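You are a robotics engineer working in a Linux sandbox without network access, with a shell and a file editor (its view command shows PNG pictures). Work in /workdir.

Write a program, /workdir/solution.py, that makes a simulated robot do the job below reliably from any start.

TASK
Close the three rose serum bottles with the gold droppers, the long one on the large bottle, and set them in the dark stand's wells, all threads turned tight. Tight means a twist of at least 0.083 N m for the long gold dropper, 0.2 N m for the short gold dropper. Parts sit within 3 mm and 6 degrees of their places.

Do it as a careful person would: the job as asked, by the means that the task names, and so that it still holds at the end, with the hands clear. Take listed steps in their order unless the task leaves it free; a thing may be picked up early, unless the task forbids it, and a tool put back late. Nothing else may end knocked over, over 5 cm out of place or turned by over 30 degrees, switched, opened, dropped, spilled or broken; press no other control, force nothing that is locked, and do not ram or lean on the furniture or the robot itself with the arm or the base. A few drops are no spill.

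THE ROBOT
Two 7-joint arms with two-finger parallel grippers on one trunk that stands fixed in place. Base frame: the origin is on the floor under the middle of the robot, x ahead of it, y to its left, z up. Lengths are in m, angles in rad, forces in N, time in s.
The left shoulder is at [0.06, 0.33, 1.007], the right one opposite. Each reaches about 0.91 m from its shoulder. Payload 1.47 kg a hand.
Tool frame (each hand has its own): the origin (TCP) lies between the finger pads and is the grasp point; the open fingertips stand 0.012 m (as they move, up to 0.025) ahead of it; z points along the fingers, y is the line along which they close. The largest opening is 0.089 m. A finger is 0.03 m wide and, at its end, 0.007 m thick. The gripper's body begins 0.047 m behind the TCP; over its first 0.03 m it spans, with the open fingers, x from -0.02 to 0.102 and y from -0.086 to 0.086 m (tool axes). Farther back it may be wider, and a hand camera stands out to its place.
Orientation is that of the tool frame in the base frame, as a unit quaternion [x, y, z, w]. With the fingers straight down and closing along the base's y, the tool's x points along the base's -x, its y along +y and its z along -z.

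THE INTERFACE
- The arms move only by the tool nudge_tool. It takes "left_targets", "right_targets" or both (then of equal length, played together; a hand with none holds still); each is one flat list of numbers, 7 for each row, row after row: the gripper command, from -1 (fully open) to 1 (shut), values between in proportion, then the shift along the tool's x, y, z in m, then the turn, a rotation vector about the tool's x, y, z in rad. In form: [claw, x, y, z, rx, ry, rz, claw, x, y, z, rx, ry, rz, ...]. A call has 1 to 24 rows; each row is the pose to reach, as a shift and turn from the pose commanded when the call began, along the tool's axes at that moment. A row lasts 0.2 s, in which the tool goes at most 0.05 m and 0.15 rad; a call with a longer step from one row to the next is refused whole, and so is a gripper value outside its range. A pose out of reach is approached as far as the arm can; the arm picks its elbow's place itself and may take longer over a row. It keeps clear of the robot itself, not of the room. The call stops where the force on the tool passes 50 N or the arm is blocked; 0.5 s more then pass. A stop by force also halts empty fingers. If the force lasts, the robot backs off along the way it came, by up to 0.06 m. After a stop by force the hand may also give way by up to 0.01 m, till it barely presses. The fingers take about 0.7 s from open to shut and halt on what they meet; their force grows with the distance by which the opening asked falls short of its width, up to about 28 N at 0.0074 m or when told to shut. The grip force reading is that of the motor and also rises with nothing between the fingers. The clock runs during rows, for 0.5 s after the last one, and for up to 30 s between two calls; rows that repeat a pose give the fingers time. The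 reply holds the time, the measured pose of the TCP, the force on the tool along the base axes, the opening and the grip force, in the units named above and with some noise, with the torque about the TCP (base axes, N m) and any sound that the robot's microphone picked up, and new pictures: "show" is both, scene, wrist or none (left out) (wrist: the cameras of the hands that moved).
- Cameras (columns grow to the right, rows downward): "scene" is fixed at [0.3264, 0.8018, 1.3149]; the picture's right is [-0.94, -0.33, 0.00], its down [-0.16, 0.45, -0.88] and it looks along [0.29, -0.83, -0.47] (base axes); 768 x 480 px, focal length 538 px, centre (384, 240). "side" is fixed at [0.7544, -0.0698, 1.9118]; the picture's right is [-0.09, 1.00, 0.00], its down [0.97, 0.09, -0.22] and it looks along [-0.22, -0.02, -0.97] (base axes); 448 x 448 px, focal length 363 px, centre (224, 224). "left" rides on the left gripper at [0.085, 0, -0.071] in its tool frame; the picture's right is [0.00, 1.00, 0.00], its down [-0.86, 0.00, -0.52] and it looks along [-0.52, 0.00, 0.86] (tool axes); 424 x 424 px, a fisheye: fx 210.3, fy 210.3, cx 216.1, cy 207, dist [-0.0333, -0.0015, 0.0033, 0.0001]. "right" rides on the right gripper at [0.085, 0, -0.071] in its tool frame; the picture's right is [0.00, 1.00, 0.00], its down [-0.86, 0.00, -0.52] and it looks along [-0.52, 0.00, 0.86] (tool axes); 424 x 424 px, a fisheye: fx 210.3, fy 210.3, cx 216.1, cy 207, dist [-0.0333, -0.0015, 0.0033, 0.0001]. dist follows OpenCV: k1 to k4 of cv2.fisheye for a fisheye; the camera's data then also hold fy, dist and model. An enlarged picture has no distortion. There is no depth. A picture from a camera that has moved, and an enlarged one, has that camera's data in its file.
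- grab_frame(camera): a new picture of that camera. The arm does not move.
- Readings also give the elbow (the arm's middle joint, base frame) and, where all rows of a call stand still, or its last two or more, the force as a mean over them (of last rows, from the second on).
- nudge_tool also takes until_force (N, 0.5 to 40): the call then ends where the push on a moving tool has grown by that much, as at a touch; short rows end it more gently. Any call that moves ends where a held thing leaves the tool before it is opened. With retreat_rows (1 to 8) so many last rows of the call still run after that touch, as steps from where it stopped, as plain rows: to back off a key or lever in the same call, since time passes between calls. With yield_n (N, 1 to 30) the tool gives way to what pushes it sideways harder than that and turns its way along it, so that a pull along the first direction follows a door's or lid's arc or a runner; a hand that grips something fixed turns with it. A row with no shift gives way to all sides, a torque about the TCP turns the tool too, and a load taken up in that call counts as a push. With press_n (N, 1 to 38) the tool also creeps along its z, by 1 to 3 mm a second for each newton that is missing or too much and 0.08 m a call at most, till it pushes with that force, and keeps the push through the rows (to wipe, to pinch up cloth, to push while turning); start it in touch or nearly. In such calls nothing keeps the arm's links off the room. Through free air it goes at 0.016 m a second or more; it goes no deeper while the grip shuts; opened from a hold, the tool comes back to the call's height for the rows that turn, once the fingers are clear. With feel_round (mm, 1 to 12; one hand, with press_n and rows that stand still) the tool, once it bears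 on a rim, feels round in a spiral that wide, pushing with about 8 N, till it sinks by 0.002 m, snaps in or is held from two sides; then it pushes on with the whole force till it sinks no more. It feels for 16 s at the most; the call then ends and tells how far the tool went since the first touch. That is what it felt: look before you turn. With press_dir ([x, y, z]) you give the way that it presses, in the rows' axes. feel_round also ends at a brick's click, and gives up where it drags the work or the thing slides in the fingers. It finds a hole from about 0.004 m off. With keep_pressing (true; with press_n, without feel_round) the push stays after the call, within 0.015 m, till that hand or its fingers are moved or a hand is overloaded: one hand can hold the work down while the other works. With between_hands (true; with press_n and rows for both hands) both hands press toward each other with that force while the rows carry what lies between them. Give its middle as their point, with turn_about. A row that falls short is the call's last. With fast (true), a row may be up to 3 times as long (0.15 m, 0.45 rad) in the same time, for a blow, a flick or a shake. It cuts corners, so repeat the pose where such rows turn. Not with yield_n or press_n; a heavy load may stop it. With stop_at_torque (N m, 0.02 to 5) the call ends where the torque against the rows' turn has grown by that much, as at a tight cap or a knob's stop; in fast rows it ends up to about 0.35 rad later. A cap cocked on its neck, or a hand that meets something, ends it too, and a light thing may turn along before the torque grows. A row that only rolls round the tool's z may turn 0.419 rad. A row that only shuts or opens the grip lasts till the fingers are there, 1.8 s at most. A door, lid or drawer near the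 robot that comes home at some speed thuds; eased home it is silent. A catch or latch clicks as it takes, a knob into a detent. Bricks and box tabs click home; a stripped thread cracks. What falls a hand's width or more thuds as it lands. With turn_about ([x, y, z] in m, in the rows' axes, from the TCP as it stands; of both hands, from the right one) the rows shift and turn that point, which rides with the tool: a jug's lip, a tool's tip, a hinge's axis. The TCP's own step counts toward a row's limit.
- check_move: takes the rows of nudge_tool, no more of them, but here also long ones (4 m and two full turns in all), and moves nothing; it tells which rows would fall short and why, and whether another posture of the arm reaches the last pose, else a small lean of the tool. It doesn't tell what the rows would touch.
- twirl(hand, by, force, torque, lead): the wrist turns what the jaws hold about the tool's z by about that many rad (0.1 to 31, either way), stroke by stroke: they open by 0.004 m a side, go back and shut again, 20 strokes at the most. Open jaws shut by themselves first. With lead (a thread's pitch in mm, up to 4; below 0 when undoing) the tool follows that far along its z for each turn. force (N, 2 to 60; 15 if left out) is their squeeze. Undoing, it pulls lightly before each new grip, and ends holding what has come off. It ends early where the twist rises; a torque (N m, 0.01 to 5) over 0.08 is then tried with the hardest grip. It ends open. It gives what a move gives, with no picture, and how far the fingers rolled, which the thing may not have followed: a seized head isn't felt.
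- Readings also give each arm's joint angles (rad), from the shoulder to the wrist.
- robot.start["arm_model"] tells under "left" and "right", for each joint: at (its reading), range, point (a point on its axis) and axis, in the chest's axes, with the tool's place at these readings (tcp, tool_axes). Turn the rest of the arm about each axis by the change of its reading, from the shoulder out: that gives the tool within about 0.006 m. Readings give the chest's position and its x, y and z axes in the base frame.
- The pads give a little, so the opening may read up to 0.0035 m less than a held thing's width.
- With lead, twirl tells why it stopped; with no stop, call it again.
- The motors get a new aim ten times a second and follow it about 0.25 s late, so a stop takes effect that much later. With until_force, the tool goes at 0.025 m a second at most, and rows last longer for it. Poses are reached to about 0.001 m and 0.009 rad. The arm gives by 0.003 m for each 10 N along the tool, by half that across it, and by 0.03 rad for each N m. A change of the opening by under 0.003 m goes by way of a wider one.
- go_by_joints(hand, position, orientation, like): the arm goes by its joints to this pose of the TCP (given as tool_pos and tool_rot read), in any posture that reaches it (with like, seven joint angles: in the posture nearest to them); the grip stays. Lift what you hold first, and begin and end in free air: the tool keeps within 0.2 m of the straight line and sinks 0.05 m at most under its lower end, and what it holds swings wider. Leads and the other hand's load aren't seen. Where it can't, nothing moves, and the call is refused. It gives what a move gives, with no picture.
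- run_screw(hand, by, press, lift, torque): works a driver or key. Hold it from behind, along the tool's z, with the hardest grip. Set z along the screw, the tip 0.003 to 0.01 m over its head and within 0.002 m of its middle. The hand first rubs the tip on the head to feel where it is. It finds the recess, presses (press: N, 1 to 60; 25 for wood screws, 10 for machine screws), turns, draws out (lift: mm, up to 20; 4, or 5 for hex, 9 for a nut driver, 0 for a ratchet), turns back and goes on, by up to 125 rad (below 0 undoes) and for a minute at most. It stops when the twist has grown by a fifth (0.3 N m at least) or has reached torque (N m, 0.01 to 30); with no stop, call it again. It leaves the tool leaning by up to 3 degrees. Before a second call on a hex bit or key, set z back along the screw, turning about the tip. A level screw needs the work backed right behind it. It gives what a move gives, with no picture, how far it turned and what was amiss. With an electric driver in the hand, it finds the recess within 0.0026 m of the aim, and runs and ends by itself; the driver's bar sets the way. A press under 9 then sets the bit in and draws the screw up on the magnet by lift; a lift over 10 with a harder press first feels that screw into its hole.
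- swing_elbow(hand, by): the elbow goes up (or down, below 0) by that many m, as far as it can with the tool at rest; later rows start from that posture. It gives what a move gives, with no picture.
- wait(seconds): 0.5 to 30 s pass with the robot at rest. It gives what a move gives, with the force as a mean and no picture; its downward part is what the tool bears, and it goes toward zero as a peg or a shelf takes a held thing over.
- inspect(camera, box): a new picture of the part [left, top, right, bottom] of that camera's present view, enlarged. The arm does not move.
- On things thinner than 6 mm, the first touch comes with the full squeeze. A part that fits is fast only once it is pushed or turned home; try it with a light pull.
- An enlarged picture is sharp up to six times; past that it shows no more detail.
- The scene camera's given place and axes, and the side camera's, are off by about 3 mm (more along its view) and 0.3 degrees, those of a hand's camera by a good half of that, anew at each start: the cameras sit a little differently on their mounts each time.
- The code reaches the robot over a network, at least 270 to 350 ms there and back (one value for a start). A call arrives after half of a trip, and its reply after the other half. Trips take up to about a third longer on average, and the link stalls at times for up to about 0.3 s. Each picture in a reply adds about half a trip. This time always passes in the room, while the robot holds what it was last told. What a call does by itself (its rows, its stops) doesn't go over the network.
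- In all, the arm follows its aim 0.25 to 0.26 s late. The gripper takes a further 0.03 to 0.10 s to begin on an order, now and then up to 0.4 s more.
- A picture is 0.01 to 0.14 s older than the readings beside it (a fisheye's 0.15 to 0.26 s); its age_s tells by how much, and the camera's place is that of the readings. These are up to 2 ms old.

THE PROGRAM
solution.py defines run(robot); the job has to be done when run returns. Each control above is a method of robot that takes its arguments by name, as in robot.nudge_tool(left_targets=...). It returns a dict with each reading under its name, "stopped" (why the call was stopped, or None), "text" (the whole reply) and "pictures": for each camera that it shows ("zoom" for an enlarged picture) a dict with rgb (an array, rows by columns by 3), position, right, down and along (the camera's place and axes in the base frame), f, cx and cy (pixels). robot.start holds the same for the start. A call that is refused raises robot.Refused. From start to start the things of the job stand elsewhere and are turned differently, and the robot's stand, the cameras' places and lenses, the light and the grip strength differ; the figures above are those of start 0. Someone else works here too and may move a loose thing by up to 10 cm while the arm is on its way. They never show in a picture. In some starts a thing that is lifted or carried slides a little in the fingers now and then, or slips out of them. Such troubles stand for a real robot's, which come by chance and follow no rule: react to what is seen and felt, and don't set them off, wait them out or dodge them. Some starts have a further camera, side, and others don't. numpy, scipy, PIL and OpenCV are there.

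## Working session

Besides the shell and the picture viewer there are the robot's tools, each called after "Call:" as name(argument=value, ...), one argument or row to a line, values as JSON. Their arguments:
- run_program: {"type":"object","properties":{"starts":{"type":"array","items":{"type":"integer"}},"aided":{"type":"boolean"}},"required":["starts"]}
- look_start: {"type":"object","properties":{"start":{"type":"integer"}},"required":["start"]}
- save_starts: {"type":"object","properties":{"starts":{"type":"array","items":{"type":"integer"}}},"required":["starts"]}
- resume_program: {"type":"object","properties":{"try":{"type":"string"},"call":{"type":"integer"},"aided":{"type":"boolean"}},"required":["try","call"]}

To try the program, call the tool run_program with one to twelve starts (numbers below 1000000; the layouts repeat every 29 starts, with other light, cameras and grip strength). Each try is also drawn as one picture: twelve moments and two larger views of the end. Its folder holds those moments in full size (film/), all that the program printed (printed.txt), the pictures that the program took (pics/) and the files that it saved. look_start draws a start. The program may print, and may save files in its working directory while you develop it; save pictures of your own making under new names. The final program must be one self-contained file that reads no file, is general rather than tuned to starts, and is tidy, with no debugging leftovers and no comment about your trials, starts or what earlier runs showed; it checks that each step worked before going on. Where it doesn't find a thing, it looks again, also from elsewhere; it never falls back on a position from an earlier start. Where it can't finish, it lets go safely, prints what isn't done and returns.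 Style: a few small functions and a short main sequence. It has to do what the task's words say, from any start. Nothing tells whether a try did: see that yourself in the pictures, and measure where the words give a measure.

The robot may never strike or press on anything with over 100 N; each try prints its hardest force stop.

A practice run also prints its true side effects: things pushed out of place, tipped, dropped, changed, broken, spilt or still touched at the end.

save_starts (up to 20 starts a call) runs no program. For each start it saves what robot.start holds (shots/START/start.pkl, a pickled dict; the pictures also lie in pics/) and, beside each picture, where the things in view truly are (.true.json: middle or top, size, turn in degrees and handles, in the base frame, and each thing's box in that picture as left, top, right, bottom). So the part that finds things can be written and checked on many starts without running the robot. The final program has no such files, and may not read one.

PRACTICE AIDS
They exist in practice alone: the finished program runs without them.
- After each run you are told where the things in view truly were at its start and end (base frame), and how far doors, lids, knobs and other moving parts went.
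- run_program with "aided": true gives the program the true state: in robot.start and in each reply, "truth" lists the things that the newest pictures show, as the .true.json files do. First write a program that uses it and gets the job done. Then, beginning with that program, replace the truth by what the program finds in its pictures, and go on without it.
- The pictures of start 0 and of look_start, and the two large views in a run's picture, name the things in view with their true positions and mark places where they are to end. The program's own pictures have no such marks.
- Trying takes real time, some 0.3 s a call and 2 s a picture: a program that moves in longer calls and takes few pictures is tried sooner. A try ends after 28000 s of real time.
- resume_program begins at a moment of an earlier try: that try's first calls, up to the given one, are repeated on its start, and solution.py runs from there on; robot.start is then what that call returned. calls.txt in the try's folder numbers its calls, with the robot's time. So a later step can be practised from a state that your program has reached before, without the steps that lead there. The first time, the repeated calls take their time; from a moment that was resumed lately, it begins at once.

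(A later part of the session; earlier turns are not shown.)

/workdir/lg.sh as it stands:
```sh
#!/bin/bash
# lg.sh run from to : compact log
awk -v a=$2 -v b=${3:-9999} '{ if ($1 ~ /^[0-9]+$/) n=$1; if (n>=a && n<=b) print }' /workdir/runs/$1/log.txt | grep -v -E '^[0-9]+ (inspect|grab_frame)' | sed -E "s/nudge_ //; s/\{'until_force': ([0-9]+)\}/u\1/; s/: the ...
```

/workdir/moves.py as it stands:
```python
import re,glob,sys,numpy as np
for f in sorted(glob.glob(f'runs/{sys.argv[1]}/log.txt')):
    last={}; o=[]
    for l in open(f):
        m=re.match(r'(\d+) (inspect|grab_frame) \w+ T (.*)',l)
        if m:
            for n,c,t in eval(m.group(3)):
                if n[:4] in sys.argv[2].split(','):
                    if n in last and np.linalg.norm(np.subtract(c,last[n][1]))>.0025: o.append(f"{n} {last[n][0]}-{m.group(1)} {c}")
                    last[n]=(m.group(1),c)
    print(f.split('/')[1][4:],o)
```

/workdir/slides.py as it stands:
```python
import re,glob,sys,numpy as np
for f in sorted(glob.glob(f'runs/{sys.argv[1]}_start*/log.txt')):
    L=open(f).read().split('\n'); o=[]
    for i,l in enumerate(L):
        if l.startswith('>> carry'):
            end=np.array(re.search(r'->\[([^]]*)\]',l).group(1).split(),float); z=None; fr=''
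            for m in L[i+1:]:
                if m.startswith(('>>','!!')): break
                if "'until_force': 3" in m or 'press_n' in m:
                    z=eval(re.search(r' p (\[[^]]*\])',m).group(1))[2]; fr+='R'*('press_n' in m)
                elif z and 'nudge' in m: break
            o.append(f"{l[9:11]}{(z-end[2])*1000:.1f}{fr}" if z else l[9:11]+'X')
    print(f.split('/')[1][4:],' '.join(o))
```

Call:
run_program(
  starts=[8,9,32,35,39,41,42,43,45,46,47,49],
  aided=true,
)

```text
start 8: the program ran to its end; ended at 1196 s after 471 calls; force stops 0; side effects: none; picture: runs/011_start8/film.png
truly, at the start (base frame, m): dark wooden stand middle [0.609, 0.169, 0.773], turned 111.0 degrees; large rose serum bottle middle [0.563, 0.323, 0.819], turned 100.0 degrees; small rose serum bottle middle [0.618, -0.063, 0.792], turned 79.0 degrees; small rose serum bottle middle [0.785, 0.222, 0.776], turned -83.0 degrees; long gold dropper middle [0.693, -0.104, 0.831], turned -90.0 degrees; short gold dropper middle [0.692, -0.056, 0.857], turned -90.0 degrees; short gold dropper middle [0.693, -0.152, 0.857], turned -90.0 degrees; dropper teat middle [0.693, -0.154, 0.896], slid to -0.0 (shut 0.0, open 0.002); dropper teat middle [0.693, -0.15, 0.896], slid to -0.0 (shut 0.0, open 0.002); dropper teat middle [0.693, -0.106, 0.898], slid to -0.0 (shut 0.0, open 0.002); dropper teat middle [0.693, -0.102, 0.898], slid to -0.0 (shut 0.0, open 0.002); dropper teat middle [0.692, -0.058, 0.896], slid to -0.0 (shut 0.0, open 0.002); dropper teat middle [0.692, -0.054, 0.896], slid to -0.0 (shut 0.0, open 0.002)
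truly, at the end (base frame, m): dark wooden stand middle [0.61, 0.169, 0.773], turned 111.0 degrees; large rose serum bottle middle [0.627, 0.128, 0.826], turned 79.0 degrees; small rose serum bottle middle [0.605, 0.18, 0.799], turned 102.0 degrees; small rose serum bottle middle [0.589, 0.223, 0.799], turned -105.0 degrees; long gold dropper middle [0.627, 0.128, 0.833], turned 132.0 degrees; short gold dropper middle [0.589, 0.223, 0.804], turned 55.0 degrees; short gold dropper middle [0.605, 0.18, 0.804], turned 90.0 degrees; dropper teat middle [0.59, 0.224, 0.843], slid to -0.0 (shut 0.0, open 0.002); dropper teat middle [0.588, 0.221, 0.843], slid to -0.0 (shut 0.0, open 0.002)
truly, parts that move: dropper teat slides from 0 (shut) to 2 (open) mm: -0 at the start, -0 to -0 on the way, -0 at the end; kitchen scale tare button slides from 0 (shut) to 2 (open) mm: -0 at the start, -0 to -0 on the way, -0 at the end

start 9: the program ran to its end; ended at 1144 s after 454 calls; force stops 0; side effects: none; picture: runs/011_start9/film.png
truly, at the start (base frame, m): dark wooden stand middle [0.695, 0.055, 0.773], turned -171.0 degrees; large rose serum bottle middle [0.754, 0.193, 0.819], turned 115.0 degrees; small rose serum bottle middle [0.587, -0.059, 0.792], turned 142.0 degrees; small rose serum bottle middle [0.772, 0.249, 0.792], turned -169.0 degrees; long gold dropper middle [0.691, -0.177, 0.831], turned -93.0 degrees; short gold dropper middle [0.693, -0.129, 0.857], turned -93.0 degrees; short gold dropper middle [0.688, -0.225, 0.857], turned -93.0 degrees; dropper teat middle [0.691, -0.175, 0.898], slid to -0.0 (shut 0.0, open 0.002); dropper teat middle [0.688, -0.223, 0.896], slid to -0.0 (shut 0.0, open 0.002); dropper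 teat middle [0.693, -0.127, 0.896], slid to -0.0 (shut 0.0, open 0.002)
truly, at the end (base frame, m): dark wooden stand middle [0.695, 0.055, 0.773], turned -171.0 degrees; large rose serum bottle middle [0.74, 0.063, 0.826], turned 115.0 degrees; small rose serum bottle middle [0.682, 0.053, 0.799], turned 153.0 degrees; small rose serum bottle middle [0.638, 0.047, 0.799], turned -134.0 degrees; long gold dropper middle [0.74, 0.063, 0.833], turned 123.0 degrees; short gold dropper middle [0.638, 0.047, 0.804], turned 80.0 degrees; short gold dropper middle [0.682, 0.053, 0.804], turned 71.0 degrees
truly, parts that move: dropper teat slides from 0 (shut) to 2 (open) mm: -0 at the start, -0 to -0 on the way, -0 at the end; kitchen scale tare button slides from 0 (shut) to 2 (open) mm: -0 at the start, -0 to -0 on the way, -0 at the end

start 32: the program ran to its end; ended at 824 s after 294 calls; force stops 0; side effects: rose small broken; spilled 9 ml or g; something was spilt; picture: runs/011_start32/film.png
truly, at the start (base frame, m): dark wooden stand middle [0.536, 0.157, 0.773], turned -142.0 degrees; large rose serum bottle middle [0.508, 0.339, 0.819], turned -180.0 degrees; small rose serum bottle middle [0.63, 0.354, 0.792], turned 160.0 degrees; small rose serum bottle middle [0.495, 0.035, 0.792], turned 131.0 degrees; long gold dropper middle [0.586, -0.117, 0.831], turned -91.0 degrees; short gold dropper middle [0.586, -0.069, 0.857], turned -91.0 degrees; short gold dropper middle [0.586, -0.165, 0.857], turned -91.0 degrees; dropper teat middle [0.586, -0.115, 0.898], slid to -0.0 (shut 0.0, open 0.002); dropper teat middle [0.586, -0.119, 0.898], slid to -0.0 (shut 0.0, open 0.002); dropper teat middle [0.586, -0.071, 0.896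], slid to -0.0 (shut 0.0, open 0.002); dropper teat middle [0.586, -0.068, 0.896], slid to -0.0 (shut 0.0, open 0.002); dropper teat middle [0.586, -0.163, 0.896], slid to -0.0 (shut 0.0, open 0.002); dropper teat middle [0.585, -0.167, 0.896], slid to -0.0 (shut 0.0, open 0.002); pipette holder middle [0.586, -0.117, 0.815], turned -91.0 degrees; cream work board middle [0.553, 0.083, 0.759], turned -91.0 degrees
truly, at the end (base frame, m): dark wooden stand middle [0.536, 0.157, 0.773], turned -142.0 degrees; large rose serum bottle middle [0.508, 0.339, 0.819], turned -180.0 degrees; small rose serum bottle middle [8.157, -21.65, -59.972], turned 128.0 degrees; small rose serum bottle middle [0.473, 0.023, 0.792], turned 133.0 degrees; long gold dropper middle [0.586, -0.117, 0.831], turned -91.0 degrees; short gold dropper middle [0.586, -0.07, 0.857], turned -91.0 degrees; short gold dropper middle [0.473, 0.023, 0.797], turned 77.0 degrees; dropper teat middle [0.473, 0.025, 0.836], slid to -0.0 (shut 0.0, open 0.002); dropper teat middle [0.472, 0.021, 0.836], slid to -0.0 (shut 0.0, open 0.002); cream work board middle [0.553, 0.083, 0.759], turned -91.0 degrees; dropper teat middle [0.586, -0.071, 0.896], slid to -0.0 (shut 0.0, open 0.002); dropper teat middle [0.586, -0.116, 0.898], slid to -0.0 (shut 0.0, open 0.002); dropper teat middle [0.586, -0.119, 0.898], slid to -0.0 (shut 0.0, open 0.002); empty spare bottle middle [0.734, 0.271, 0.79], turned -50.0 degrees; empty spare bottle middle [0.734, 0.312, 0.79], turned -90.0 degrees; dropper teat middle [0.699, 0.377, 0.766], slid to -0.0 (shut 0.0, open 0.002)
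truly, parts that move: dropper teat slides from 0 (shut) to 2 (open) mm: -0 at the start, -0 to -0 on the way, -0 at the end; kitchen scale tare button slides from 0 (shut) to 2 (open) mm: -0 at the start, -0 to -0 on the way, -0 at the end
[72] Trouble: the left hand met something on its way
[226] Trouble: the left hand met something on its way
[289] Trouble: the left hand could not reach its place
Traceback (most recent call last):
  File "solution.py", line 1297, in run
    try: _run(_Proxy(robot))
         ~~~~^^^^^^^^^^^^^^^
  File "solution.py", line 1211, in run
    let_go(arms)
    ~~~~~~^^^^^^
  File "solution.py", line 1284, in g
    try: return f(*a, **k)
                ~^^^^^^^^^
  File "solution.py", line 1107, in let_go
    arm.go_home()
    ~~~~~~~~~~~^^
  File "solution.py", line 652, in go_home
    self.move(SIDE_GATE if self.sideways else self.home)
    ~~~~~~~~~^^^^^^^^^^^^^^^^^^^^^^^^^^^^^^^^^^^^^^^^^^^
  File "solution.py", line 612, in move
    raise Trouble(f"the {self.side} hand could not reach its place")
<run_path>.Trouble: the left hand could not reach its place

start 35: the program ran to its end; ended at 1126 s after 432 calls; force stops 0; side effects: none; picture: runs/011_start35/film.png
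truly, at the start (base frame, m): dark wooden stand middle [0.586, 0.179, 0.773], turned 117.0 degrees; large rose serum bottle middle [0.67, 0.315, 0.819], turned -101.0 degrees; small rose serum bottle middle [0.614, 0.395, 0.792], turned -37.0 degrees; small rose serum bottle middle [0.562, 0.05, 0.792], turned 173.0 degrees; long gold dropper middle [0.65, -0.07, 0.831], turned -88.0 degrees; short gold dropper middle [0.648, -0.022, 0.857], turned -88.0 degrees; short gold dropper middle [0.651, -0.118, 0.857], turned -88.0 degrees; dropper teat middle [0.649, -0.068, 0.898], slid to -0.0 (shut 0.0, open 0.002); dropper teat middle [0.651, -0.116, 0.896], slid to -0.0 (shut 0.0, open 0.002); dropper teat middle [0.648, -0.02, 0.896], slid to -0.0 (shut 0.0, open 0.002); pipette holder middle [0.65, -0.07, 0.815], turned -88.0 degrees; cream work board middle [0.607, 0.129, 0.759], turned -88.0 degrees; dropper teat middle [0.75, 0.376, 0.766], slid to -0.0 (shut 0.0, open 0.002); dropper teat middle [0.75, 0.38, 0.765], slid to -0.0 (shut 0.0, open 0.002); dropper teat middle [0.75, 0.414, 0.766], slid to -0.0 (shut 0.0, open 0.002); dropper teat middle [0.749, 0.417, 0.765], slid to -0.0 (shut 0.0, open 0.002)
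truly, at the end (base frame, m): dark wooden stand middle [0.587, 0.179, 0.773], turned 117.0 degrees; large rose serum bottle middle [0.608, 0.14, 0.826], turned -118.0 degrees; small rose serum bottle middle [0.582, 0.189, 0.799], turned -60.0 degrees; small rose serum bottle middle [0.561, 0.229, 0.799], turned 154.0 degrees; long gold dropper middle [0.608, 0.14, 0.833], turned 109.0 degrees; short gold dropper middle [0.561, 0.229, 0.804], turned 68.0 degrees; short gold dropper middle [0.582, 0.189, 0.804], turned 75.0 degrees; dropper teat middle [0.562, 0.231, 0.843], slid to -0.0 (shut 0.0, open 0.002); dropper teat middle [0.56, 0.228, 0.843], slid to -0.0 (shut 0.0, open 0.002)
truly, parts that move: dropper teat slides from 0 (shut) to 2 (open) mm: -0 at the start, -0 to -0 on the way, -0 at the end; kitchen scale tare button slides from 0 (shut) to 2 (open) mm: -0 at the start, -0 to -0 on the way, -0 at the end

start 39: the program ran to its end; ended at 1502 s after 604 calls; force stops 0; side effects: none; picture: runs/011_start39/film.png
truly, at the start (base frame, m): dark wooden stand middle [0.728, 0.085, 0.773], turned -101.0 degrees; large rose serum bottle middle [0.581, 0.298, 0.819], turned 170.0 degrees; small rose serum bottle middle [0.637, 0.072, 0.792], turned -131.0 degrees; small rose serum bottle middle [0.643, 0.144, 0.792], turned -9.0 degrees; long gold dropper middle [0.7, -0.145, 0.831], turned -88.0 degrees; short gold dropper middle [0.698, -0.097, 0.857], turned -88.0 degrees; short gold dropper middle [0.702, -0.193, 0.857], turned -88.0 degrees
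truly, at the end (base frame, m): dark wooden stand middle [0.752, 0.09, 0.773], turned -84.0 degrees; large rose serum bottle middle [0.747, 0.134, 0.826], turned 155.0 degrees; small rose serum bottle middle [0.752, 0.078, 0.799], turned -86.0 degrees; small rose serum bottle middle [0.757, 0.033, 0.799], turned -35.0 degrees; long gold dropper middle [0.747, 0.134, 0.833], turned 123.0 degrees; short gold dropper middle [0.757, 0.033, 0.804], turned 53.0 degrees; short gold dropper middle [0.752, 0.078, 0.804], turned 103.0 degrees
truly, parts that move: dropper teat slides from 0 (shut) to 2 (open) mm: -0 at the start, -0 to 0.4 on the way, -0 at the end; kitchen scale tare button slides from 0 (shut) to 2 (open) mm: -0 at the start, -0 to -0 on the way, -0 at the end
[416] Trouble: the stand is not where it was

start 41: the program ran to its end; ended at 1226 s after 472 calls; force stops 0; side effects: none; picture: runs/011_start41/film.png
truly, at the start (base frame, m): dark wooden stand middle [0.692, 0.135, 0.773], turned -96.0 degrees; large rose serum bottle middle [0.598, 0.151, 0.819], turned -72.0 degrees; small rose serum bottle middle [0.591, -0.078, 0.792], turned -95.0 degrees; small rose serum bottle middle [0.709, 0.335, 0.792], turned 141.0 degrees; long gold dropper middle [0.7, -0.116, 0.831], turned -92.0 degrees; short gold dropper middle [0.702, -0.068, 0.857], turned -92.0 degrees; short gold dropper middle [0.698, -0.164, 0.857], turned -92.0 degrees
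truly, at the end (base frame, m): dark wooden stand middle [0.692, 0.135, 0.773], turned -96.0 degrees; large rose serum bottle middle [0.698, 0.18, 0.826], turned -71.0 degrees; small rose serum bottle middle [0.691, 0.124, 0.799], turned -48.0 degrees; small rose serum bottle middle [0.686, 0.079, 0.799], turned 88.0 degrees; long gold dropper middle [0.698, 0.18, 0.833], turned 121.0 degrees; short gold dropper middle [0.686, 0.079, 0.804], turned 34.0 degrees; short gold dropper middle [0.691, 0.124, 0.804], turned 90.0 degrees
truly, parts that move: dropper teat slides from 0 (shut) to 2 (open) mm: -0 at the start, -0 to -0 on the way, -0 at the end; kitchen scale tare button slides from 0 (shut) to 2 (open) mm: -0 at the start, -0 to -0 on the way, -0 at the end

start 42: the program ran to its end; ended at 1166 s after 461 calls; force stops 0; side effects: none; picture: runs/011_start42/film.png
truly, at the start (base frame, m): dark wooden stand middle [0.542, 0.097, 0.773], turned 94.0 degrees; large rose serum bottle middle [0.487, 0.359, 0.819], turned 168.0 degrees; small rose serum bottle middle [0.668, 0.252, 0.792], turned -79.0 degrees; small rose serum bottle middle [0.576, 0.283, 0.792], turned -96.0 degrees; long gold dropper middle [0.592, -0.096, 0.831], turned -93.0 degrees; short gold dropper middle [0.594, -0.048, 0.857], turned -93.0 degrees; short gold dropper middle [0.589, -0.144, 0.857], turned -93.0 degrees; dropper teat middle [0.589, -0.146, 0.896], slid to -0.0 (shut 0.0, open 0.002); dropper teat middle [0.589, -0.142, 0.896], slid to -0.0 (shut 0.0, open 0.002); dropper teat middle [0.592, -0.098, 0.898], slid to -0.0 (shut 0.0, open 0.002); dropper teat middle [0.592, -0.094, 0.898], slid to -0.0 (shut 0.0, open 0.002); dropper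 teat middle [0.594, -0.05, 0.896], slid to -0.0 (shut 0.0, open 0.002); dropper teat middle [0.595, -0.046, 0.896], slid to -0.0 (shut 0.0, open 0.002); pipette holder middle [0.592, -0.096, 0.815], turned -93.0 degrees; cream work board middle [0.568, 0.106, 0.759], turned -93.0 degrees; kitchen scale tare button middle [0.729, -0.055, 0.774], slid to -0.0 (shut 0.0, open 0.002)
truly, at the end (base frame, m): dark wooden stand middle [0.542, 0.097, 0.773], turned 94.0 degrees; large rose serum bottle middle [0.544, 0.052, 0.826], turned 137.0 degrees; small rose serum bottle middle [0.539, 0.154, 0.799], turned -142.0 degrees; small rose serum bottle middle [0.541, 0.109, 0.799], turned -120.0 degrees; long gold dropper middle [0.544, 0.052, 0.833], turned 107.0 degrees; short gold dropper middle [0.539, 0.154, 0.804], turned 38.0 degrees; short gold dropper middle [0.541, 0.109, 0.804], turned 79.0 degrees
truly, parts that move: dropper teat slides from 0 (shut) to 2 (open) mm: -0 at the start, -0 to -0 on the way, -0 at the end; kitchen scale tare button slides from 0 (shut) to 2 (open) mm: -0 at the start, -0 to -0 on the way, -0 at the end

start 43: the program ran to its end; ended at 1228 s after 469 calls; force stops 0; side effects: none; picture: runs/011_start43/film.png
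truly, at the start (base frame, m): dark wooden stand middle [0.592, 0.152, 0.773], turned -101.0 degrees; large rose serum bottle middle [0.682, 0.147, 0.819], turned -81.0 degrees; small rose serum bottle middle [0.72, 0.086, 0.792], turned -110.0 degrees; small rose serum bottle middle [0.672, 0.234, 0.792], turned -115.0 degrees; long gold dropper middle [0.692, -0.235, 0.831], turned -91.0 degrees; short gold dropper middle [0.693, -0.187, 0.857], turned -91.0 degrees; short gold dropper middle [0.691, -0.283, 0.857], turned -91.0 degrees; dropper teat middle [0.692, -0.233, 0.898], slid to -0.0 (shut 0.0, open 0.002); dropper teat middle [0.693, -0.185, 0.896], slid to -0.0 (shut 0.0, open 0.002); dropper teat middle [0.691, -0.281, 0.896], slid to -0.0 (shut 0.0, open 0.002); pipette holder middle [0.692, -0.235, 0.815], turned -91.0 degrees; cream work board middle [0.66, -0.034, 0.759], turned -91.0 degrees
truly, at the end (base frame, m): dark wooden stand middle [0.592, 0.152, 0.773], turned -101.0 degrees; large rose serum bottle middle [0.601, 0.195, 0.826], turned -80.0 degrees; small rose serum bottle middle [0.583, 0.096, 0.799], turned -133.0 degrees; small rose serum bottle middle [0.59, 0.141, 0.799], turned -100.0 degrees; long gold dropper middle [0.601, 0.195, 0.833], turned 123.0 degrees; short gold dropper middle [0.583, 0.096, 0.804], turned 53.0 degrees; short gold dropper middle [0.59, 0.141, 0.804], turned 74.0 degrees; dropper teat middle [0.6, 0.197, 0.9], slid to -0.0 (shut 0.0, open 0.002); dropper teat middle [0.602, 0.193, 0.9], slid to -0.0 (shut 0.0, open 0.002)
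truly, parts that move: dropper teat slides from 0 (shut) to 2 (open) mm: -0 at the start, -0 to -0 on the way, -0 at the end; kitchen scale tare button slides from 0 (shut) to 2 (open) mm: -0 at the start, -0 to -0 on the way, -0 at the end

start 45: the program ran to its end; ended at 1296 s after 507 calls; force stops 0; side effects: none; picture: runs/011_start45/film.png
truly, at the start (base frame, m): dark wooden stand middle [0.638, 0.056, 0.773], turned 151.0 degrees; large rose serum bottle middle [0.616, 0.267, 0.819], turned 85.0 degrees; small rose serum bottle middle [0.59, 0.158, 0.792], turned 110.0 degrees; small rose serum bottle middle [0.578, 0.342, 0.792], turned 120.0 degrees; long gold dropper middle [0.641, -0.112, 0.831], turned -91.0 degrees; short gold dropper middle [0.642, -0.064, 0.857], turned -91.0 degrees; short gold dropper middle [0.64, -0.16, 0.857], turned -91.0 degrees; dropper teat middle [0.64, -0.162, 0.896], slid to -0.0 (shut 0.0, open 0.002); dropper teat middle [0.64, -0.158, 0.896], slid to -0.0 (shut 0.0, open 0.002); dropper teat middle [0.641, -0.114, 0.898], slid to -0.0 (shut 0.0, open 0.002); dropper teat middle [0.641, -0.11, 0.898], slid to -0.0 (shut 0.0, open 0.002); dropper teat middle [0.642, -0.066, 0.896], slid to -0.0 (shut 0.0, open 0.002); pipette holder middle [0.641, -0.112, 0.815], turned -91.0 degrees; cream work board middle [0.609, 0.089, 0.759], turned -91.0 degrees
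truly, at the end (base frame, m): dark wooden stand middle [0.639, 0.056, 0.773], turned 151.0 degrees; large rose serum bottle middle [0.679, 0.033, 0.826], turned 58.0 degrees; small rose serum bottle middle [0.59, 0.083, 0.799], turned 92.0 degrees; small rose serum bottle middle [0.628, 0.062, 0.799], turned 120.0 degrees; long gold dropper middle [0.679, 0.033, 0.833], turned 126.0 degrees; short gold dropper middle [0.59, 0.083, 0.804], turned 59.0 degrees; short gold dropper middle [0.628, 0.062, 0.804], turned 73.0 degrees
truly, parts that move: dropper teat slides from 0 (shut) to 2 (open) mm: -0 at the start, -0 to -0 on the way, -0 at the end; kitchen scale tare button slides from 0 (shut) to 2 (open) mm: -0 at the start, -0 to -0 on the way, -0 at the end; stir knob turns from 0 (shut) to 180 (open) degrees: 0 at the start, 0 to 0 on the way, 0 at the end
[417] Trouble: the left hand met something on its way

start 46: the program ran to its end; ended at 1205 s after 450 calls; force stops 0; side effects: none; picture: runs/011_start46/film.png
truly, at the start (base frame, m): dark wooden stand middle [0.516, 0.193, 0.773], turned -95.0 degrees; large rose serum bottle middle [0.519, -0.005, 0.819], turned 69.0 degrees; small rose serum bottle middle [0.539, 0.064, 0.792], turned 178.0 degrees; small rose serum bottle middle [0.624, 0.265, 0.792], turned 78.0 degrees; long gold dropper middle [0.595, -0.192, 0.831], turned -92.0 degrees; short gold dropper middle [0.597, -0.145, 0.857], turned -92.0 degrees; short gold dropper middle [0.593, -0.24, 0.857], turned -92.0 degrees; dropper teat middle [0.595, -0.19, 0.898], slid to -0.0 (shut 0.0, open 0.002); dropper teat middle [0.595, -0.194, 0.898], slid to -0.0 (shut 0.0, open 0.002); dropper teat middle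 [0.597, -0.146, 0.896], slid to -0.0 (shut 0.0, open 0.002); dropper teat middle [0.597, -0.143, 0.896], slid to -0.0 (shut 0.0, open 0.002); dropper teat middle [0.593, -0.238, 0.896], slid to -0.0 (shut 0.0, open 0.002); dropper teat middle [0.593, -0.242, 0.896], slid to -0.0 (shut 0.0, open 0.002); pipette holder middle [0.595, -0.192, 0.815], turned -92.0 degrees; cream work board middle [0.568, 0.009, 0.759], turned -92.0 degrees; kitchen scale tare button middle [0.729, -0.205, 0.774], slid to -0.0 (shut 0.0, open 0.002)
truly, at the end (base frame, m): dark wooden stand middle [0.516, 0.193, 0.773], turned -95.0 degrees; large rose serum bottle middle [0.521, 0.238, 0.826], turned 84.0 degrees; small rose serum bottle middle [0.511, 0.136, 0.799], turned 177.0 degrees; small rose serum bottle middle [0.515, 0.182, 0.799], turned 46.0 degrees; long gold dropper middle [0.521, 0.238, 0.833], turned 75.0 degrees; short gold dropper middle [0.511, 0.136, 0.804], turned 141.0 degrees; short gold dropper middle [0.515, 0.182, 0.804], turned 87.0 degrees; dropper teat middle [0.52, 0.236, 0.9], slid to -0.0 (shut 0.0, open 0.002); dropper teat middle [0.515, 0.184, 0.843], slid to -0.0 (shut 0.0, open 0.002); dropper teat middle [0.515, 0.18, 0.843], slid to -0.0 (shut 0.0, open 0.002)
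truly, parts that move: dropper teat slides from 0 (shut) to 2 (open) mm: -0 at the start, -0 to -0 on the way, -0 at the end; kitchen scale tare button slides from 0 (shut) to 2 (open) mm: -0 at the start, -0 to -0 on the way, -0 at the end

start 47: the program ran to its end; ended at 1171 s after 468 calls; force stops 0; side effects: none; picture: runs/011_start47/film.png
truly, at the start (base frame, m): dark wooden stand middle [0.675, 0.12, 0.773], turned 3.0 degrees; large rose serum bottle middle [0.666, 0.214, 0.819], turned -68.0 degrees; small rose serum bottle middle [0.615, 0.036, 0.792], turned -142.0 degrees; small rose serum bottle middle [0.732, 0.228, 0.792], turned -165.0 degrees; long gold dropper middle [0.715, -0.116, 0.831], turned -89.0 degrees; short gold dropper middle [0.714, -0.068, 0.857], turned -89.0 degrees; short gold dropper middle [0.716, -0.164, 0.857], turned -89.0 degrees; dropper teat middle [0.716, -0.162, 0.896], slid to -0.0 (shut 0.0, open 0.002); dropper teat middle [0.715, -0.114, 0.898], slid to -0.0 (shut 0.0, open 0.002); dropper teat middle [0.714, -0.066, 0.896], slid to -0.0 (shut 0.0, open 0.002); pipette holder middle [0.715, -0.116, 0.815], turned -89.0 degrees
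truly, at the end (base frame, m): dark wooden stand middle [0.675, 0.119, 0.773], turned 3.0 degrees; large rose serum bottle middle [0.632, 0.117, 0.826], turned -67.0 degrees; small rose serum bottle middle [0.732, 0.123, 0.799], turned -112.0 degrees; small rose serum bottle middle [0.687, 0.119, 0.799], turned -151.0 degrees; long gold dropper middle [0.632, 0.117, 0.833], turned 123.0 degrees; short gold dropper middle [0.732, 0.123, 0.804], turned 82.0 degrees; short gold dropper middle [0.687, 0.119, 0.804], turned 92.0 degrees
truly, parts that move: dropper teat slides from 0 (shut) to 2 (open) mm: -0 at the start, -0 to -0 on the way, -0 at the end; kitchen scale tare button slides from 0 (shut) to 2 (open) mm: -0 at the start, -0 to -0 on the way, -0 at the end

start 49: the program ran to its end; ended at 1190 s after 476 calls; force stops 0; side effects: none; picture: runs/011_start49/film.png
truly, at the start (base frame, m): dark wooden stand middle [0.601, 0.349, 0.773], turned -49.0 degrees; large rose serum bottle middle [0.477, 0.068, 0.819], turned -124.0 degrees; small rose serum bottle middle [0.522, -0.052, 0.792], turned 40.0 degrees; small rose serum bottle middle [0.532, 0.175, 0.792], turned 7.0 degrees; long gold dropper middle [0.59, -0.104, 0.831], turned -90.0 degrees; short gold dropper middle [0.59, -0.056, 0.857], turned -90.0 degrees; short gold dropper middle [0.591, -0.152, 0.857], turned -90.0 degrees; dropper teat middle [0.59, -0.106, 0.898], slid to -0.0 (shut 0.0, open 0.002); dropper teat middle [0.59, -0.102, 0.898], slid to -0.0 (shut 0.0, open 0.002); dropper teat middle [0.591, -0.15, 0.896], slid to -0.0 (shut 0.0, open 0.002); dropper teat middle [0.591, -0.154, 0.896], slid to -0.0 (shut 0.0, open 0.002); dropper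 teat middle [0.59, -0.058, 0.896], slid to -0.0 (shut 0.0, open 0.002); dropper teat middle [0.59, -0.054, 0.896], slid to -0.0 (shut 0.0, open 0.002); cream work board middle [0.555, 0.096, 0.759], turned -90.0 degrees; pipette holder middle [0.59, -0.104, 0.815], turned -90.0 degrees; empty spare bottle middle [0.734, 0.271, 0.79], turned -50.0 degrees
truly, at the end (base frame, m): dark wooden stand middle [0.601, 0.35, 0.773], turned -49.0 degrees; large rose serum bottle middle [0.571, 0.384, 0.826], turned -95.0 degrees; small rose serum bottle middle [0.638, 0.308, 0.799], turned -177.0 degrees; small rose serum bottle middle [0.609, 0.341, 0.799], turned 22.0 degrees; long gold dropper middle [0.571, 0.384, 0.833], turned 138.0 degrees; short gold dropper middle [0.638, 0.308, 0.804], turned 69.0 degrees; short gold dropper middle [0.609, 0.341, 0.804], turned 93.0 degrees; dropper teat middle [0.572, 0.382, 0.9], slid to -0.0 (shut 0.0, open 0.002); dropper teat middle [0.609, 0.343, 0.843], slid to -0.0 (shut 0.0, open 0.002); dropper teat middle [0.609, 0.339, 0.843], slid to -0.0 (shut 0.0, open 0.002); dropper teat middle [0.639, 0.31, 0.843], slid to -0.0 (shut 0.0, open 0.002); dropper teat middle [0.637, 0.307, 0.843], slid to -0.0 (shut 0.0, open 0.002); dropper teat middle [0.765, 0.486, 0.885], slid to -0.0 (shut 0.0, open 0.002)
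truly, parts that move: dropper teat slides from 0 (shut) to 2 (open) mm: -0 at the start, -0 to -0 on the way, -0 at the end; kitchen scale tare button slides from 0 (shut) to 2 (open) mm: -0 at the start, -0 to -0 on the way, -0 at the end; heat knob turns from 0 (shut) to 180 (open) degrees: 0 at the start, 0 to 0 on the way, 0 at the end
```

```bash
cd /workdir; python slides.py 011; W=165 ./lg.sh 011_start32 58 76; grep -E '^(64|68|78) ' runs/011_start32/log.txt | grep -o "('small r[^)]*)" | tr '\n' ' '
```

```text
start32 ->X ->14.1 ->50.6 ->X ->X
start35 ->13.5 ->-2.1 ->13.2 ->12.4 ->13.8 ->112.4 ->26.5 ->17.5 ->27.3
start39 ->14.1 ->49.4 ->14.0 ->59.4 ->12.8 ->114.5 ->26.3 ->42.4 ->27.2 ->29.9 ->-0.6 ->26.2
start41 ->15.0 ->61.6 ->14.7 ->61.1 ->12.2 ->112.9 ->25.3 ->26.2 ->28.1
start42 ->12.2 ->57.4 ->12.9 ->59.7 ->12.6 ->112.2 ->25.8 ->26.3 ->25.2
start43 ->11.8 ->58.0 ->5.4 ->57.5 ->13.3 ->102.7 ->25.8 ->25.1 ->27.5
start45 ->12.4 ->58.0 ->12.2 ->59.7 ->13.3 ->113.3 ->25.8 ->17.8 ->X ->27.0
start46 ->14.0 ->49.7 ->13.0 ->103.5 ->3.4 ->58.5 ->26.0 ->17.6 ->26.0
start47 ->12.6 ->59.6 ->13.8 ->58.7 ->11.2 ->114.1 ->25.3 ->26.4 ->27.1
start49 ->12.8 ->58.4 ->14.1 ->60.2 ->13.1 ->112.5 ->24.6 ->25.9 ->24.9
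start8 ->13.5 ->50.0 ->13.2 ->21.2 ->11.6 ->103.3 ->26.5 ->27.6 ->27.2
start9 ->58.0 ->12.4 ->58.3 ->14.1 ->113.4 ->27.9 ->27.6 ->18.8
58 t=146.6 l 12  p [0.496,0.0341,0.9554] F [1.0,0.1,-0.2] w 0.0889 q [0.2,0.2,0.4,1.8,-0.1,1.1,0.9] ez 1.282 
60 t=151.0 l 15  p [0.4955,0.0359,0.953] F [0.0,0.0,0.5] w 0.0889 q [0.1,0.2,0.5,1.8,-0.1,1.1,-0.7] ez 1.2833 
   FIT SMALL [0.4953 0.0353 0.7638] moved [0.3 0.1 1.7] tilt 0.0 sc [0.48 0.43] err [0.3 0.3 0.8] true [0.495,0.035,0.792] tilt 0 yaw 131.0 d061_014
   FIT CSMALL [0.4953 0.0351 0.7566] moved [ 0.2  0.  -5.6] tilt 0.0 sc [0.21 0.26] err [ 0.3  0.1 -6.4] true [0.495,0.035,0.792] tilt 0 yaw 131.0 d061_015
   BENCH board [0.552 0.082 0.763] edge 0.430 crate [0.752 0.248 0.755] rack [ 0.586 -0.116  0.763] stand [0.5353 0.157  0.7615] missing []
   FOUND LARGE [0.5081 0.3392 0.7636] tilt 0 False
   FOUND SMALL [0.6303 0.354  0.7639] tilt 0 False
   FOUND SMALL [0.4953 0.0353 0.7638] tilt 0 False
   FOUND SHORT [ 0.5864 -0.1648  0.8676] tilt 0 False
   FOUND LONG [ 0.5866 -0.1172  0.8677] tilt 0 False
   FOUND SHORT [ 0.5867 -0.0697  0.868 ] tilt 0 False
>> transfer small bottle@[0.6303 0.354  0.7639] ->[ 0.4725 -0.038   0.763 ] cpu 26
62 t=165.3 l 24  p [0.6261,0.3438,0.9543] F [-0.1,-0.5,0.1] w 0.0889 q [-0.0,0.3,0.0,1.7,0.0,1.2,1.5] ez 1.267 
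63 t=166.5 l 2  p [0.6302,0.3554,0.9554] F [0.5,-0.4,0.5] w 0.0889 q [-0.0,0.3,-0.0,1.6,0.0,1.2,1.5] ez 1.2645 
65 t=170.9 l 15  p [0.6302,0.3528,0.9552] F [0.0,0.8,-0.1] w 0.0889 q [-0.2,0.4,0.2,1.6,-0.1,1.2,0.0] ez 1.2632 
   FIT SMALL [0.6302 0.3542 0.7631] moved [-0.1  0.2 -0.8] tilt 0.0 sc [0.43 0.45] err [0.2 0.2 0.1] true [0.63,0.354,0.792] tilt 0 yaw 160.0 d066_016
67 t=175.4 l 2  p [0.6303,0.3545,0.9547] F [0.4,-0.1,0.1] w 0.0297 q [-0.2,0.4,0.2,1.6,-0.1,1.2,0.0] ez 1.2632 
68 t=181.0 l 24 u5 p [0.6299,0.353,0.8513] F [-0.1,-0.5,-0.1] w 0.0297 q [-0.2,0.5,0.2,1.8,-0.1,0.9,0.0] ez 1.2465 
69 t=183.3 l 7 u5 p [0.6307,0.3552,0.8322] F [-0.4,0.5,-0.2] w 0.0297 q [-0.2,0.5,0.2,1.8,-0.1,0.9,0.0] ez 1.2401 
70 t=184.5 l 2  p [0.6298,0.354,0.8324] F [-0.7,-0.7,-0.7] w 0.0297 q [-0.2,0.5,0.2,1.8,-0.1,0.9,0.0] ez 1.244 
71 t=185.7 l 1  p [0.6298,0.3539,0.8324] F [-0.3,0.7,0.4] w 0.0158 q [-0.2,0.5,0.2,1.8,-0.1,0.9,0.0] ez 1.2421 
>> carry ->[ 0.4722 -0.0377  0.8323] small bottle@[0.6302 0.3542 0.7631] cpu 31
72 t=190.8 l 20 u5 p [0.6299,0.3533,0.9092] F [-0.6,0.2,0.2] w 0.0 q [-0.2,0.4,0.2,1.7,-0.1,1.0,0.0] ez 1.2576 ['stopped in row 20 (left hand): the held thing left t
!! carry the left hand met something on its way
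!! transfer the left hand met something on its way
PRINT Trouble: the left hand met something on its way
>> let_go cpu 31
73 t=192.2 l 1  p [0.6299,0.3533,0.9092] F [0.6,0.3,0.0] w 0.02 q [-0.2,0.4,0.2,1.7,-0.1,1.0,0.0] ez 1.2576 
74 t=193.8 l 4  p [0.6303,0.3528,0.9566] F [0.1,-0.5,0.2] w 0.02 q [-0.2,0.4,0.2,1.6,-0.1,1.2,0.0] ez 1.2657 
75 t=197.2 l 12  p [0.3588,0.5184,1.078] F [-0.7,-0.1,0.8] w 0.02 q [-0.5,-0.4,-0.1,2.1,-0.0,1.4,0.0] ez 1.2962 
>> look_round cpu 31
76 t=200.0 l 10  p [0.6,0.4023,1.0487] F [0.3,0.6,-1.1] w 0.0889 q [-0.3,0.2,0.1,1.5,-0.0,1.4,0.0] ez 1.2799 
('small r', [0.63, 0.354, 0.792], 0) ('small r', [0.495, 0.035, 0.792], 0) 
```

```bash
cd /workdir && grep -E '^72 ' runs/011_start32/log.txt | sed 's/.*ez//'; grep -E '^(77|79) ' runs/011_start32/log.txt | cut -c1-330; grep -n 'heard' runs/011_start*/log.txt runs/010_start*/log.txt | sed -E 's/ p \[.*ez//' | cut -c1-220;  W=150 ./lg.sh 011_start32 218 232; W=150 ./lg.sh 011_start32 283 295 | head -20
```

```text
 1.2576 ['stopped in row 20 (left hand): the held thing left the tool; the commanded pose is now the measured one']
77 grab_frame left T [('dark wo', [0.536, 0.157, 0.773], 0), ('large r', [0.508, 0.339, 0.819], 0), ('small r', [0.631, 0.33, 0.775], 90), ('small r', [0.495, 0.035, 0.792], 0), ('long go', [0.586, -0.117, 0.831], 0), ('short g', [0.586, -0.069, 0.857], 0), ('short g', [0.586, -0.165, 0.857], 0)]
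79 grab_frame left T [('dark wo', [0.536, 0.157, 0.773], 0), ('large r', [0.508, 0.339, 0.819], 0), ('small r', [0.631, 0.33, 0.775], 90), ('small r', [0.495, 0.035, 0.792], 0), ('long go', [0.586, -0.117, 0.831], 0), ('short g', [0.586, -0.069, 0.857], 0), ('short g', [0.586, -0.165, 0.857], 0)]
runs/011_start32/log.txt:402:290 t=816.6 nudge_ l 1  1.0786 ['heard: thud']
runs/011_start32/log.txt:403:291 t=818.4 nudge_ l 5  1.1319 ['heard: crash']
runs/010_start8/log.txt:296:230 t=618.0 nudge_ l 4  1.2945 ['heard: crash']
   FIT SMALL [0.6322 0.3581 0.7756] moved [ 2.5 -0.2  5.6] tilt 91.4 sc [0.35 0.3 ] err [-0.5  0.2 -0.1] true [0.632,0.329,0.775] tilt 90 yaw 179.0 d2
219 t=606.4 l 4  p [0.632,0.3345,0.9563] F [0.2,0.8,-0.8] w 0.0389 q [-0.3,0.4,0.4,1.6,-0.4,1.2,-1.4] ez 1.2611 
220 t=612.0 l 24 u5 p [0.6323,0.3348,0.8481] F [0.6,0.1,-0.3] w 0.0389 q [-0.3,0.5,0.4,1.7,-0.5,1.0,-1.2] ez 1.239 
221 t=616.0 l 16 u5 p [0.6319,0.3345,0.7938] F [-0.3,0.3,-0.6] w 0.0389 q [-0.3,0.6,0.4,1.8,-0.5,0.9,-1.2] ez 1.2233 
222 t=617.3 l 2  p [0.631,0.3349,0.795] F [0.7,0.5,-0.5] w 0.0389 q [-0.3,0.6,0.4,1.8,-0.5,0.9,-1.2] ez 1.2246 
223 t=618.5 l 2  p [0.6325,0.3351,0.7949] F [0.1,0.1,-0.1] w 0.0389 q [-0.3,0.6,0.4,1.8,-0.5,0.9,-1.2] ez 1.2211 
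224 t=619.7 l 2  p [0.6319,0.3341,0.7948] F [-0.3,-0.3,-0.6] w 0.0389 q [-0.3,0.6,0.4,1.8,-0.5,0.9,-1.2] ez 1.221 
225 t=621.0 l 1  p [0.6319,0.3342,0.795] F [0.1,0.2,-0.1] w 0.0243 q [-0.3,0.6,0.4,1.8,-0.5,0.9,-1.2] ez 1.221 
>> carry ->[ 0.4532 -0.0328  0.7865] small bottle@[0.6322 0.3581 0.7756] cpu 104
226 t=624.2 l 24 u5 p [0.6313,0.3337,0.844] F [-0.2,0.5,0.1] w 0.0001 q [-0.3,0.5,0.4,1.8,-0.5,1.0,-1.2] ez 1.2393 ['stopped in row 13 (left hand): th
!! carry the left hand met something on its way
!! transfer the left hand met something on its way
PRINT Trouble: the left hand met something on its way
>> let_go cpu 104
227 t=625.5 l 1  p [0.6313,0.3336,0.8438] F [0.7,0.2,0.9] w 0.02 q [-0.3,0.5,0.4,1.8,-0.5,1.0,-1.2] ez 1.2393 
228 t=627.7 l 7  p [0.6301,0.3347,0.9573] F [-0.6,-0.1,-0.3] w 0.02 q [-0.3,0.4,0.4,1.6,-0.4,1.2,-1.3] ez 1.2618 
229 t=633.4 l 24  p [0.3598,0.5198,1.0783] F [0.3,-0.2,-1.0] w 0.02 q [-0.7,-0.4,0.1,2.1,0.1,1.4,-0.1] ez 1.2955 
>> look_round cpu 104
230 t=636.2 l 10  p [0.6017,0.4009,1.0479] F [0.7,-0.4,0.3] w 0.0889 q [-0.4,0.3,0.4,1.5,-0.1,1.4,0.1] ez 1.2782 
232 t=638.7 l 6  p [0.6014,0.2385,1.0528] F [-0.6,0.4,0.7] w 0.0889 q [-0.2,0.3,0.5,1.5,-0.1,1.4,0.1] ez 1.2752 
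283 t=793.9 l 16 u5 p [0.6322,0.3355,0.7944] F [-0.6,0.2,0.3] w 0.0384 q [-0.3,0.6,0.4,1.8,-0.6,0.9,-1.2] ez 1.2204 
284 t=795.2 l 2  p [0.6326,0.3337,0.7948] F [0.9,0.5,0.0] w 0.0384 q [-0.3,0.6,0.4,1.8,-0.6,0.9,-1.2] ez 1.2214 
285 t=796.5 l 1  p [0.6325,0.3338,0.7946] F [-0.2,-0.2,0.4] w 0.0242 q [-0.3,0.6,0.4,1.8,-0.6,0.9,-1.2] ez 1.2214 
>> carry ->[ 0.4535 -0.0329  0.7863] small bottle@[0.6328 0.3581 0.7762] cpu 153
286 t=802.1 l 24 u5 p [0.6336,0.3342,0.8875] F [-0.1,-0.6,-0.9] w 0.0242 q [-0.3,0.5,0.4,1.7,-0.5,1.1,-1.2] ez 1.2469 
287 t=807.9 l 24  p [0.5097,0.0803,0.8867] F [0.4,0.8,-0.4] w 0.0242 q [-0.2,0.1,0.7,2.3,2.7,0.1,-2.8] ez 1.2953 
288 t=812.8 l 15  p [0.4692,-0.0022,0.8853] F [-0.7,0.4,1.0] w 0.0242 q [2.3,1.3,-1.4,2.4,3.1,0.4,-1.7] ez 1.0769 
289 t=813.9 l 5  p [0.4693,-0.0018,0.8853] F [0.3,0.1,0.3] w 0.0242 q [2.3,1.3,-1.4,2.4,3.1,0.4,-1.7] ez 1.0786 
!! carry the left hand could not reach its place
!! transfer the left hand could not reach its place
PRINT Trouble: the left hand could not reach its place
>> let_go cpu 154
290 t=816.6 l 1  p [0.4693,-0.0019,0.8853] F [0.4,-1.0,-0.1] w 0.0439 q [2.3,1.3,-1.4,2.4,3.1,0.4,-1.7] ez 1.0786 ['heard: thud']
291 t=818.4 l 5  p [0.4676,-0.0006,0.9555] F [0.4,0.4,0.8] w 0.0439 q [2.4,1.1,-1.5,2.4,2.8,0.3,-1.7] ez 1.1319 ['heard: crash']
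292 t=821.7 l 24  p [0.432,0.179,0.9961] F [0.5,0.3,-0.4] w 0.0439 q [3.1,0.4,-2.6,2.4,3.0,-0.3,-2.7] ez 1.2934 
293 t=822.7 l 4  p [0.435,0.1855,0.9981] F [0.2,0.3,-0.1] w 0.0439 q [3.1,0.4,-2.6,2.4,3.0,-0.4,-2.7] ez 1.294 
294 t=824.0 l 18  p [0.4322,0.2079,1.0046] F [-0.4,0.9,0.6] w 0.0439 q [3.1,0.4,-2.7,2.3,3.0,-0.5,-2.7] ez 1.291 
!! let_go the left hand could not reach its place
Traceback (most recent call last):
  File "solution.py",line 1297,in run
```

View /workdir/runs/011_start32/film.png

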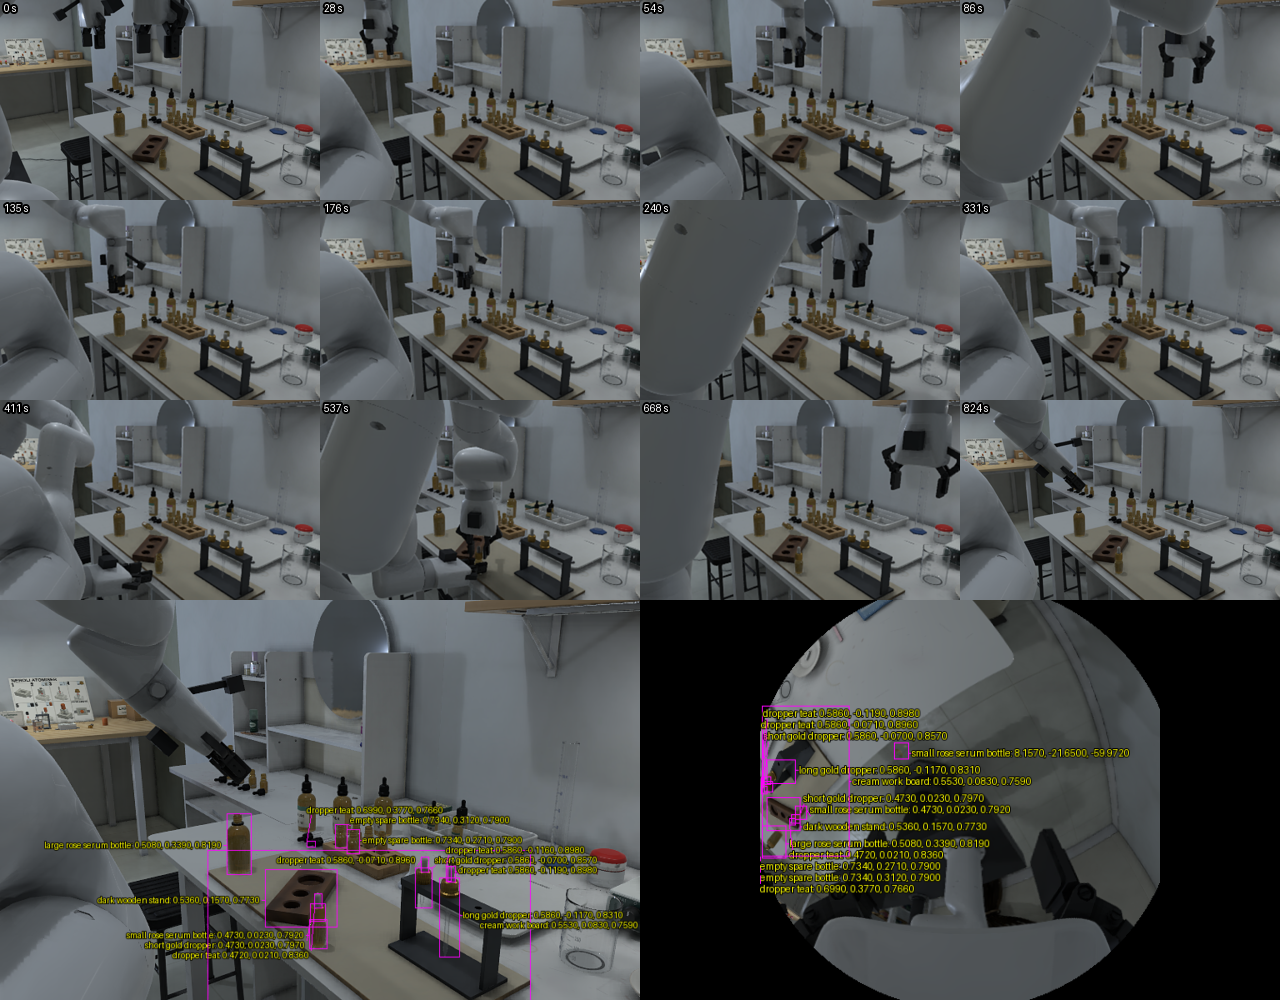

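```bash
cd /workdir && python moves.py '011_start*' dark,pipe | grep -v '\[\]'; W=140 ./lg.sh 011_start39 372 411 | grep -v -E '^[0-9]+ t=[0-9.]+ [lr] 2  p' | sed -E 's/ q \[.*ez [0-9.]+//; s/ sc \[/ [/; s/tilt 0.0//' | head -48
```

```text
start39 ['dark wo 386-394 [0.756, 0.081, 0.773]', 'dark wo 489-494 [0.757, 0.087, 0.773]', 'dark wo 520-525 [0.752, 0.09, 0.773]']
372 t=981.0 l 9  p [0.6895,0.0873,0.9554] F [-0.7,-0.6,-0.1] w 0.0351 
374 t=985.3 l 15  p [0.6883,0.0881,0.9547] F [0.3,-0.4,0.3] w 0.0351 
   FIT CSMALL [0.7255 0.073  0.7703] moved [-0.3 -0.2 -0. ]  [0.45 0.43] err [-0.5 -0.   0.3] true [0.726,0.073,0.799] tilt 0 yaw
378 t=991.8 l 15  p [0.6898,0.0974,0.9555] F [0.3,0.2,-0.2] w 0.0351 
   FIT STAND [0.7276 0.0848 0.7641] moved [ 0.2 -0.   0.8]  [0.49 0.44] err [-0.4 -0.2  1.1] true [0.728,0.085,0.773] tilt 0 yaw 
   FIT STAND [0.7273 0.0849 0.764 ] moved [-0.1  0.1  0.7]  [0.29 0.27] err [-0.7 -0.1  1. ] true [0.728,0.085,0.773] tilt 0 yaw 
>> transfer small bottle@[0.5742 0.1018 0.7645] ->[0.7161 0.029  0.7711] cpu 65
380 t=1000.7 l 21  p [0.3604,0.5212,1.0792] F [-1.0,0.0,-0.1] w 0.0351 
381 t=1002.4 go_by_ l 0  p [0.3596,0.5197,1.0797] F [-0.3,0.8,-0.3] w 0.0351 
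382 t=1008.0 r 24  p [0.5505,0.0304,0.9706] F [0.7,0.0,-0.4] w 0.0383 
383 t=1009.9 r 5  p [0.5746,0.1022,0.9569] F [0.3,-0.3,-0.5] w 0.0383 
385 t=1014.2 r 15  p [0.5739,0.1014,0.953] F [0.6,0.1,-0.2] w 0.0383 
   FIT CSMALL [0.5734 0.1024 0.7625] moved [-0.8  0.6 -2. ]  [0.55 0.53] err [ 0.4  0.4 -0.5] true [0.573,0.102,0.792] tilt 0 yaw
387 t=1017.9 r 4  p [0.5693,0.0986,0.956] F [-0.1,0.6,0.5] w 0.0352 
388 t=1023.6 r 24 u5 p [0.5696,0.0984,0.8541] F [-0.2,0.3,1.3] w 0.0352 
389 t=1025.8 r 7 u5 p [0.569,0.098,0.8342] F [0.5,0.2,0.8] w 0.0352 
391 t=1028.5 r 1  p [0.5689,0.098,0.8353] F [-0.3,-0.1,0.2] w 0.0209 
>> carry ->[0.713  0.0235 0.8439] small bottle@[0.5734 0.1024 0.7625] cpu 67
392 t=1031.6 r 11 u5 p [0.5692,0.0974,0.8755] F [-0.5,0.0,-0.5] w 0.0095 
393 t=1034.2 r 9  p [0.7121,0.0233,0.8753] F [-1.0,0.3,-0.9] w 0.0095 
   FIT CSMALL [0.7155 0.0285 0.7856] moved [  0.    0.  -16.9] tilt 0.3 [-0.04] err [1.4 1.6 8.6] true [0.714,0.027,0.806] tilt 2 yaw -6.
395 t=1036.5 r 4 u3 p [0.7125,0.0234,0.8863] F [0.0,0.2,-1.4] w 0.0095 
   FIT CSMALL [0.716  0.0285 0.7914] moved [ 0.  0. -6.] tilt 0.3 [0.06] err [1.  2.4 2.4] true [0.715,0.026,0.818] tilt 1 yaw -6.0 d399_
400 t=1041.9 r 1 u3 p [0.7135,0.0224,0.8838] F [-0.1,0.4,-0.2] w 0.0095 
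404 t=1051.3 r 24 u3 p [0.713,0.0241,0.8609] F [0.4,0.1,1.4] w 0.0095 
405 t=1053.0 r 5 u3 p [0.713,0.024,0.8609] F [0.3,-0.2,0.1] w 0.0095 ["stopped in row 4 (right 
406 t=1054.6 r 1  p [0.713,0.024,0.8609] F [-0.7,0.0,-0.5] w 0.0357 
407 t=1056.8 r 6  p [0.7117,0.024,0.9547] F [0.5,-0.4,-0.7] w 0.0357 
408 t=1059.0 r 7  p [0.6514,-0.0063,0.9549] F [-0.2,-1.0,0.0] w 0.0357 
410 t=1063.4 r 15  p [0.65,-0.0065,0.9541] F [-0.6,0.7,0.4] w 0.0357 
   FIT CSMALL [0.7145 0.0275 0.762 ] moved [-1.6 -2.3 -9. ]  [0.38 0.51] err [-0.5  0.5 -1. ] true [0.715,0.027,0.792] tilt 0 yaw
```

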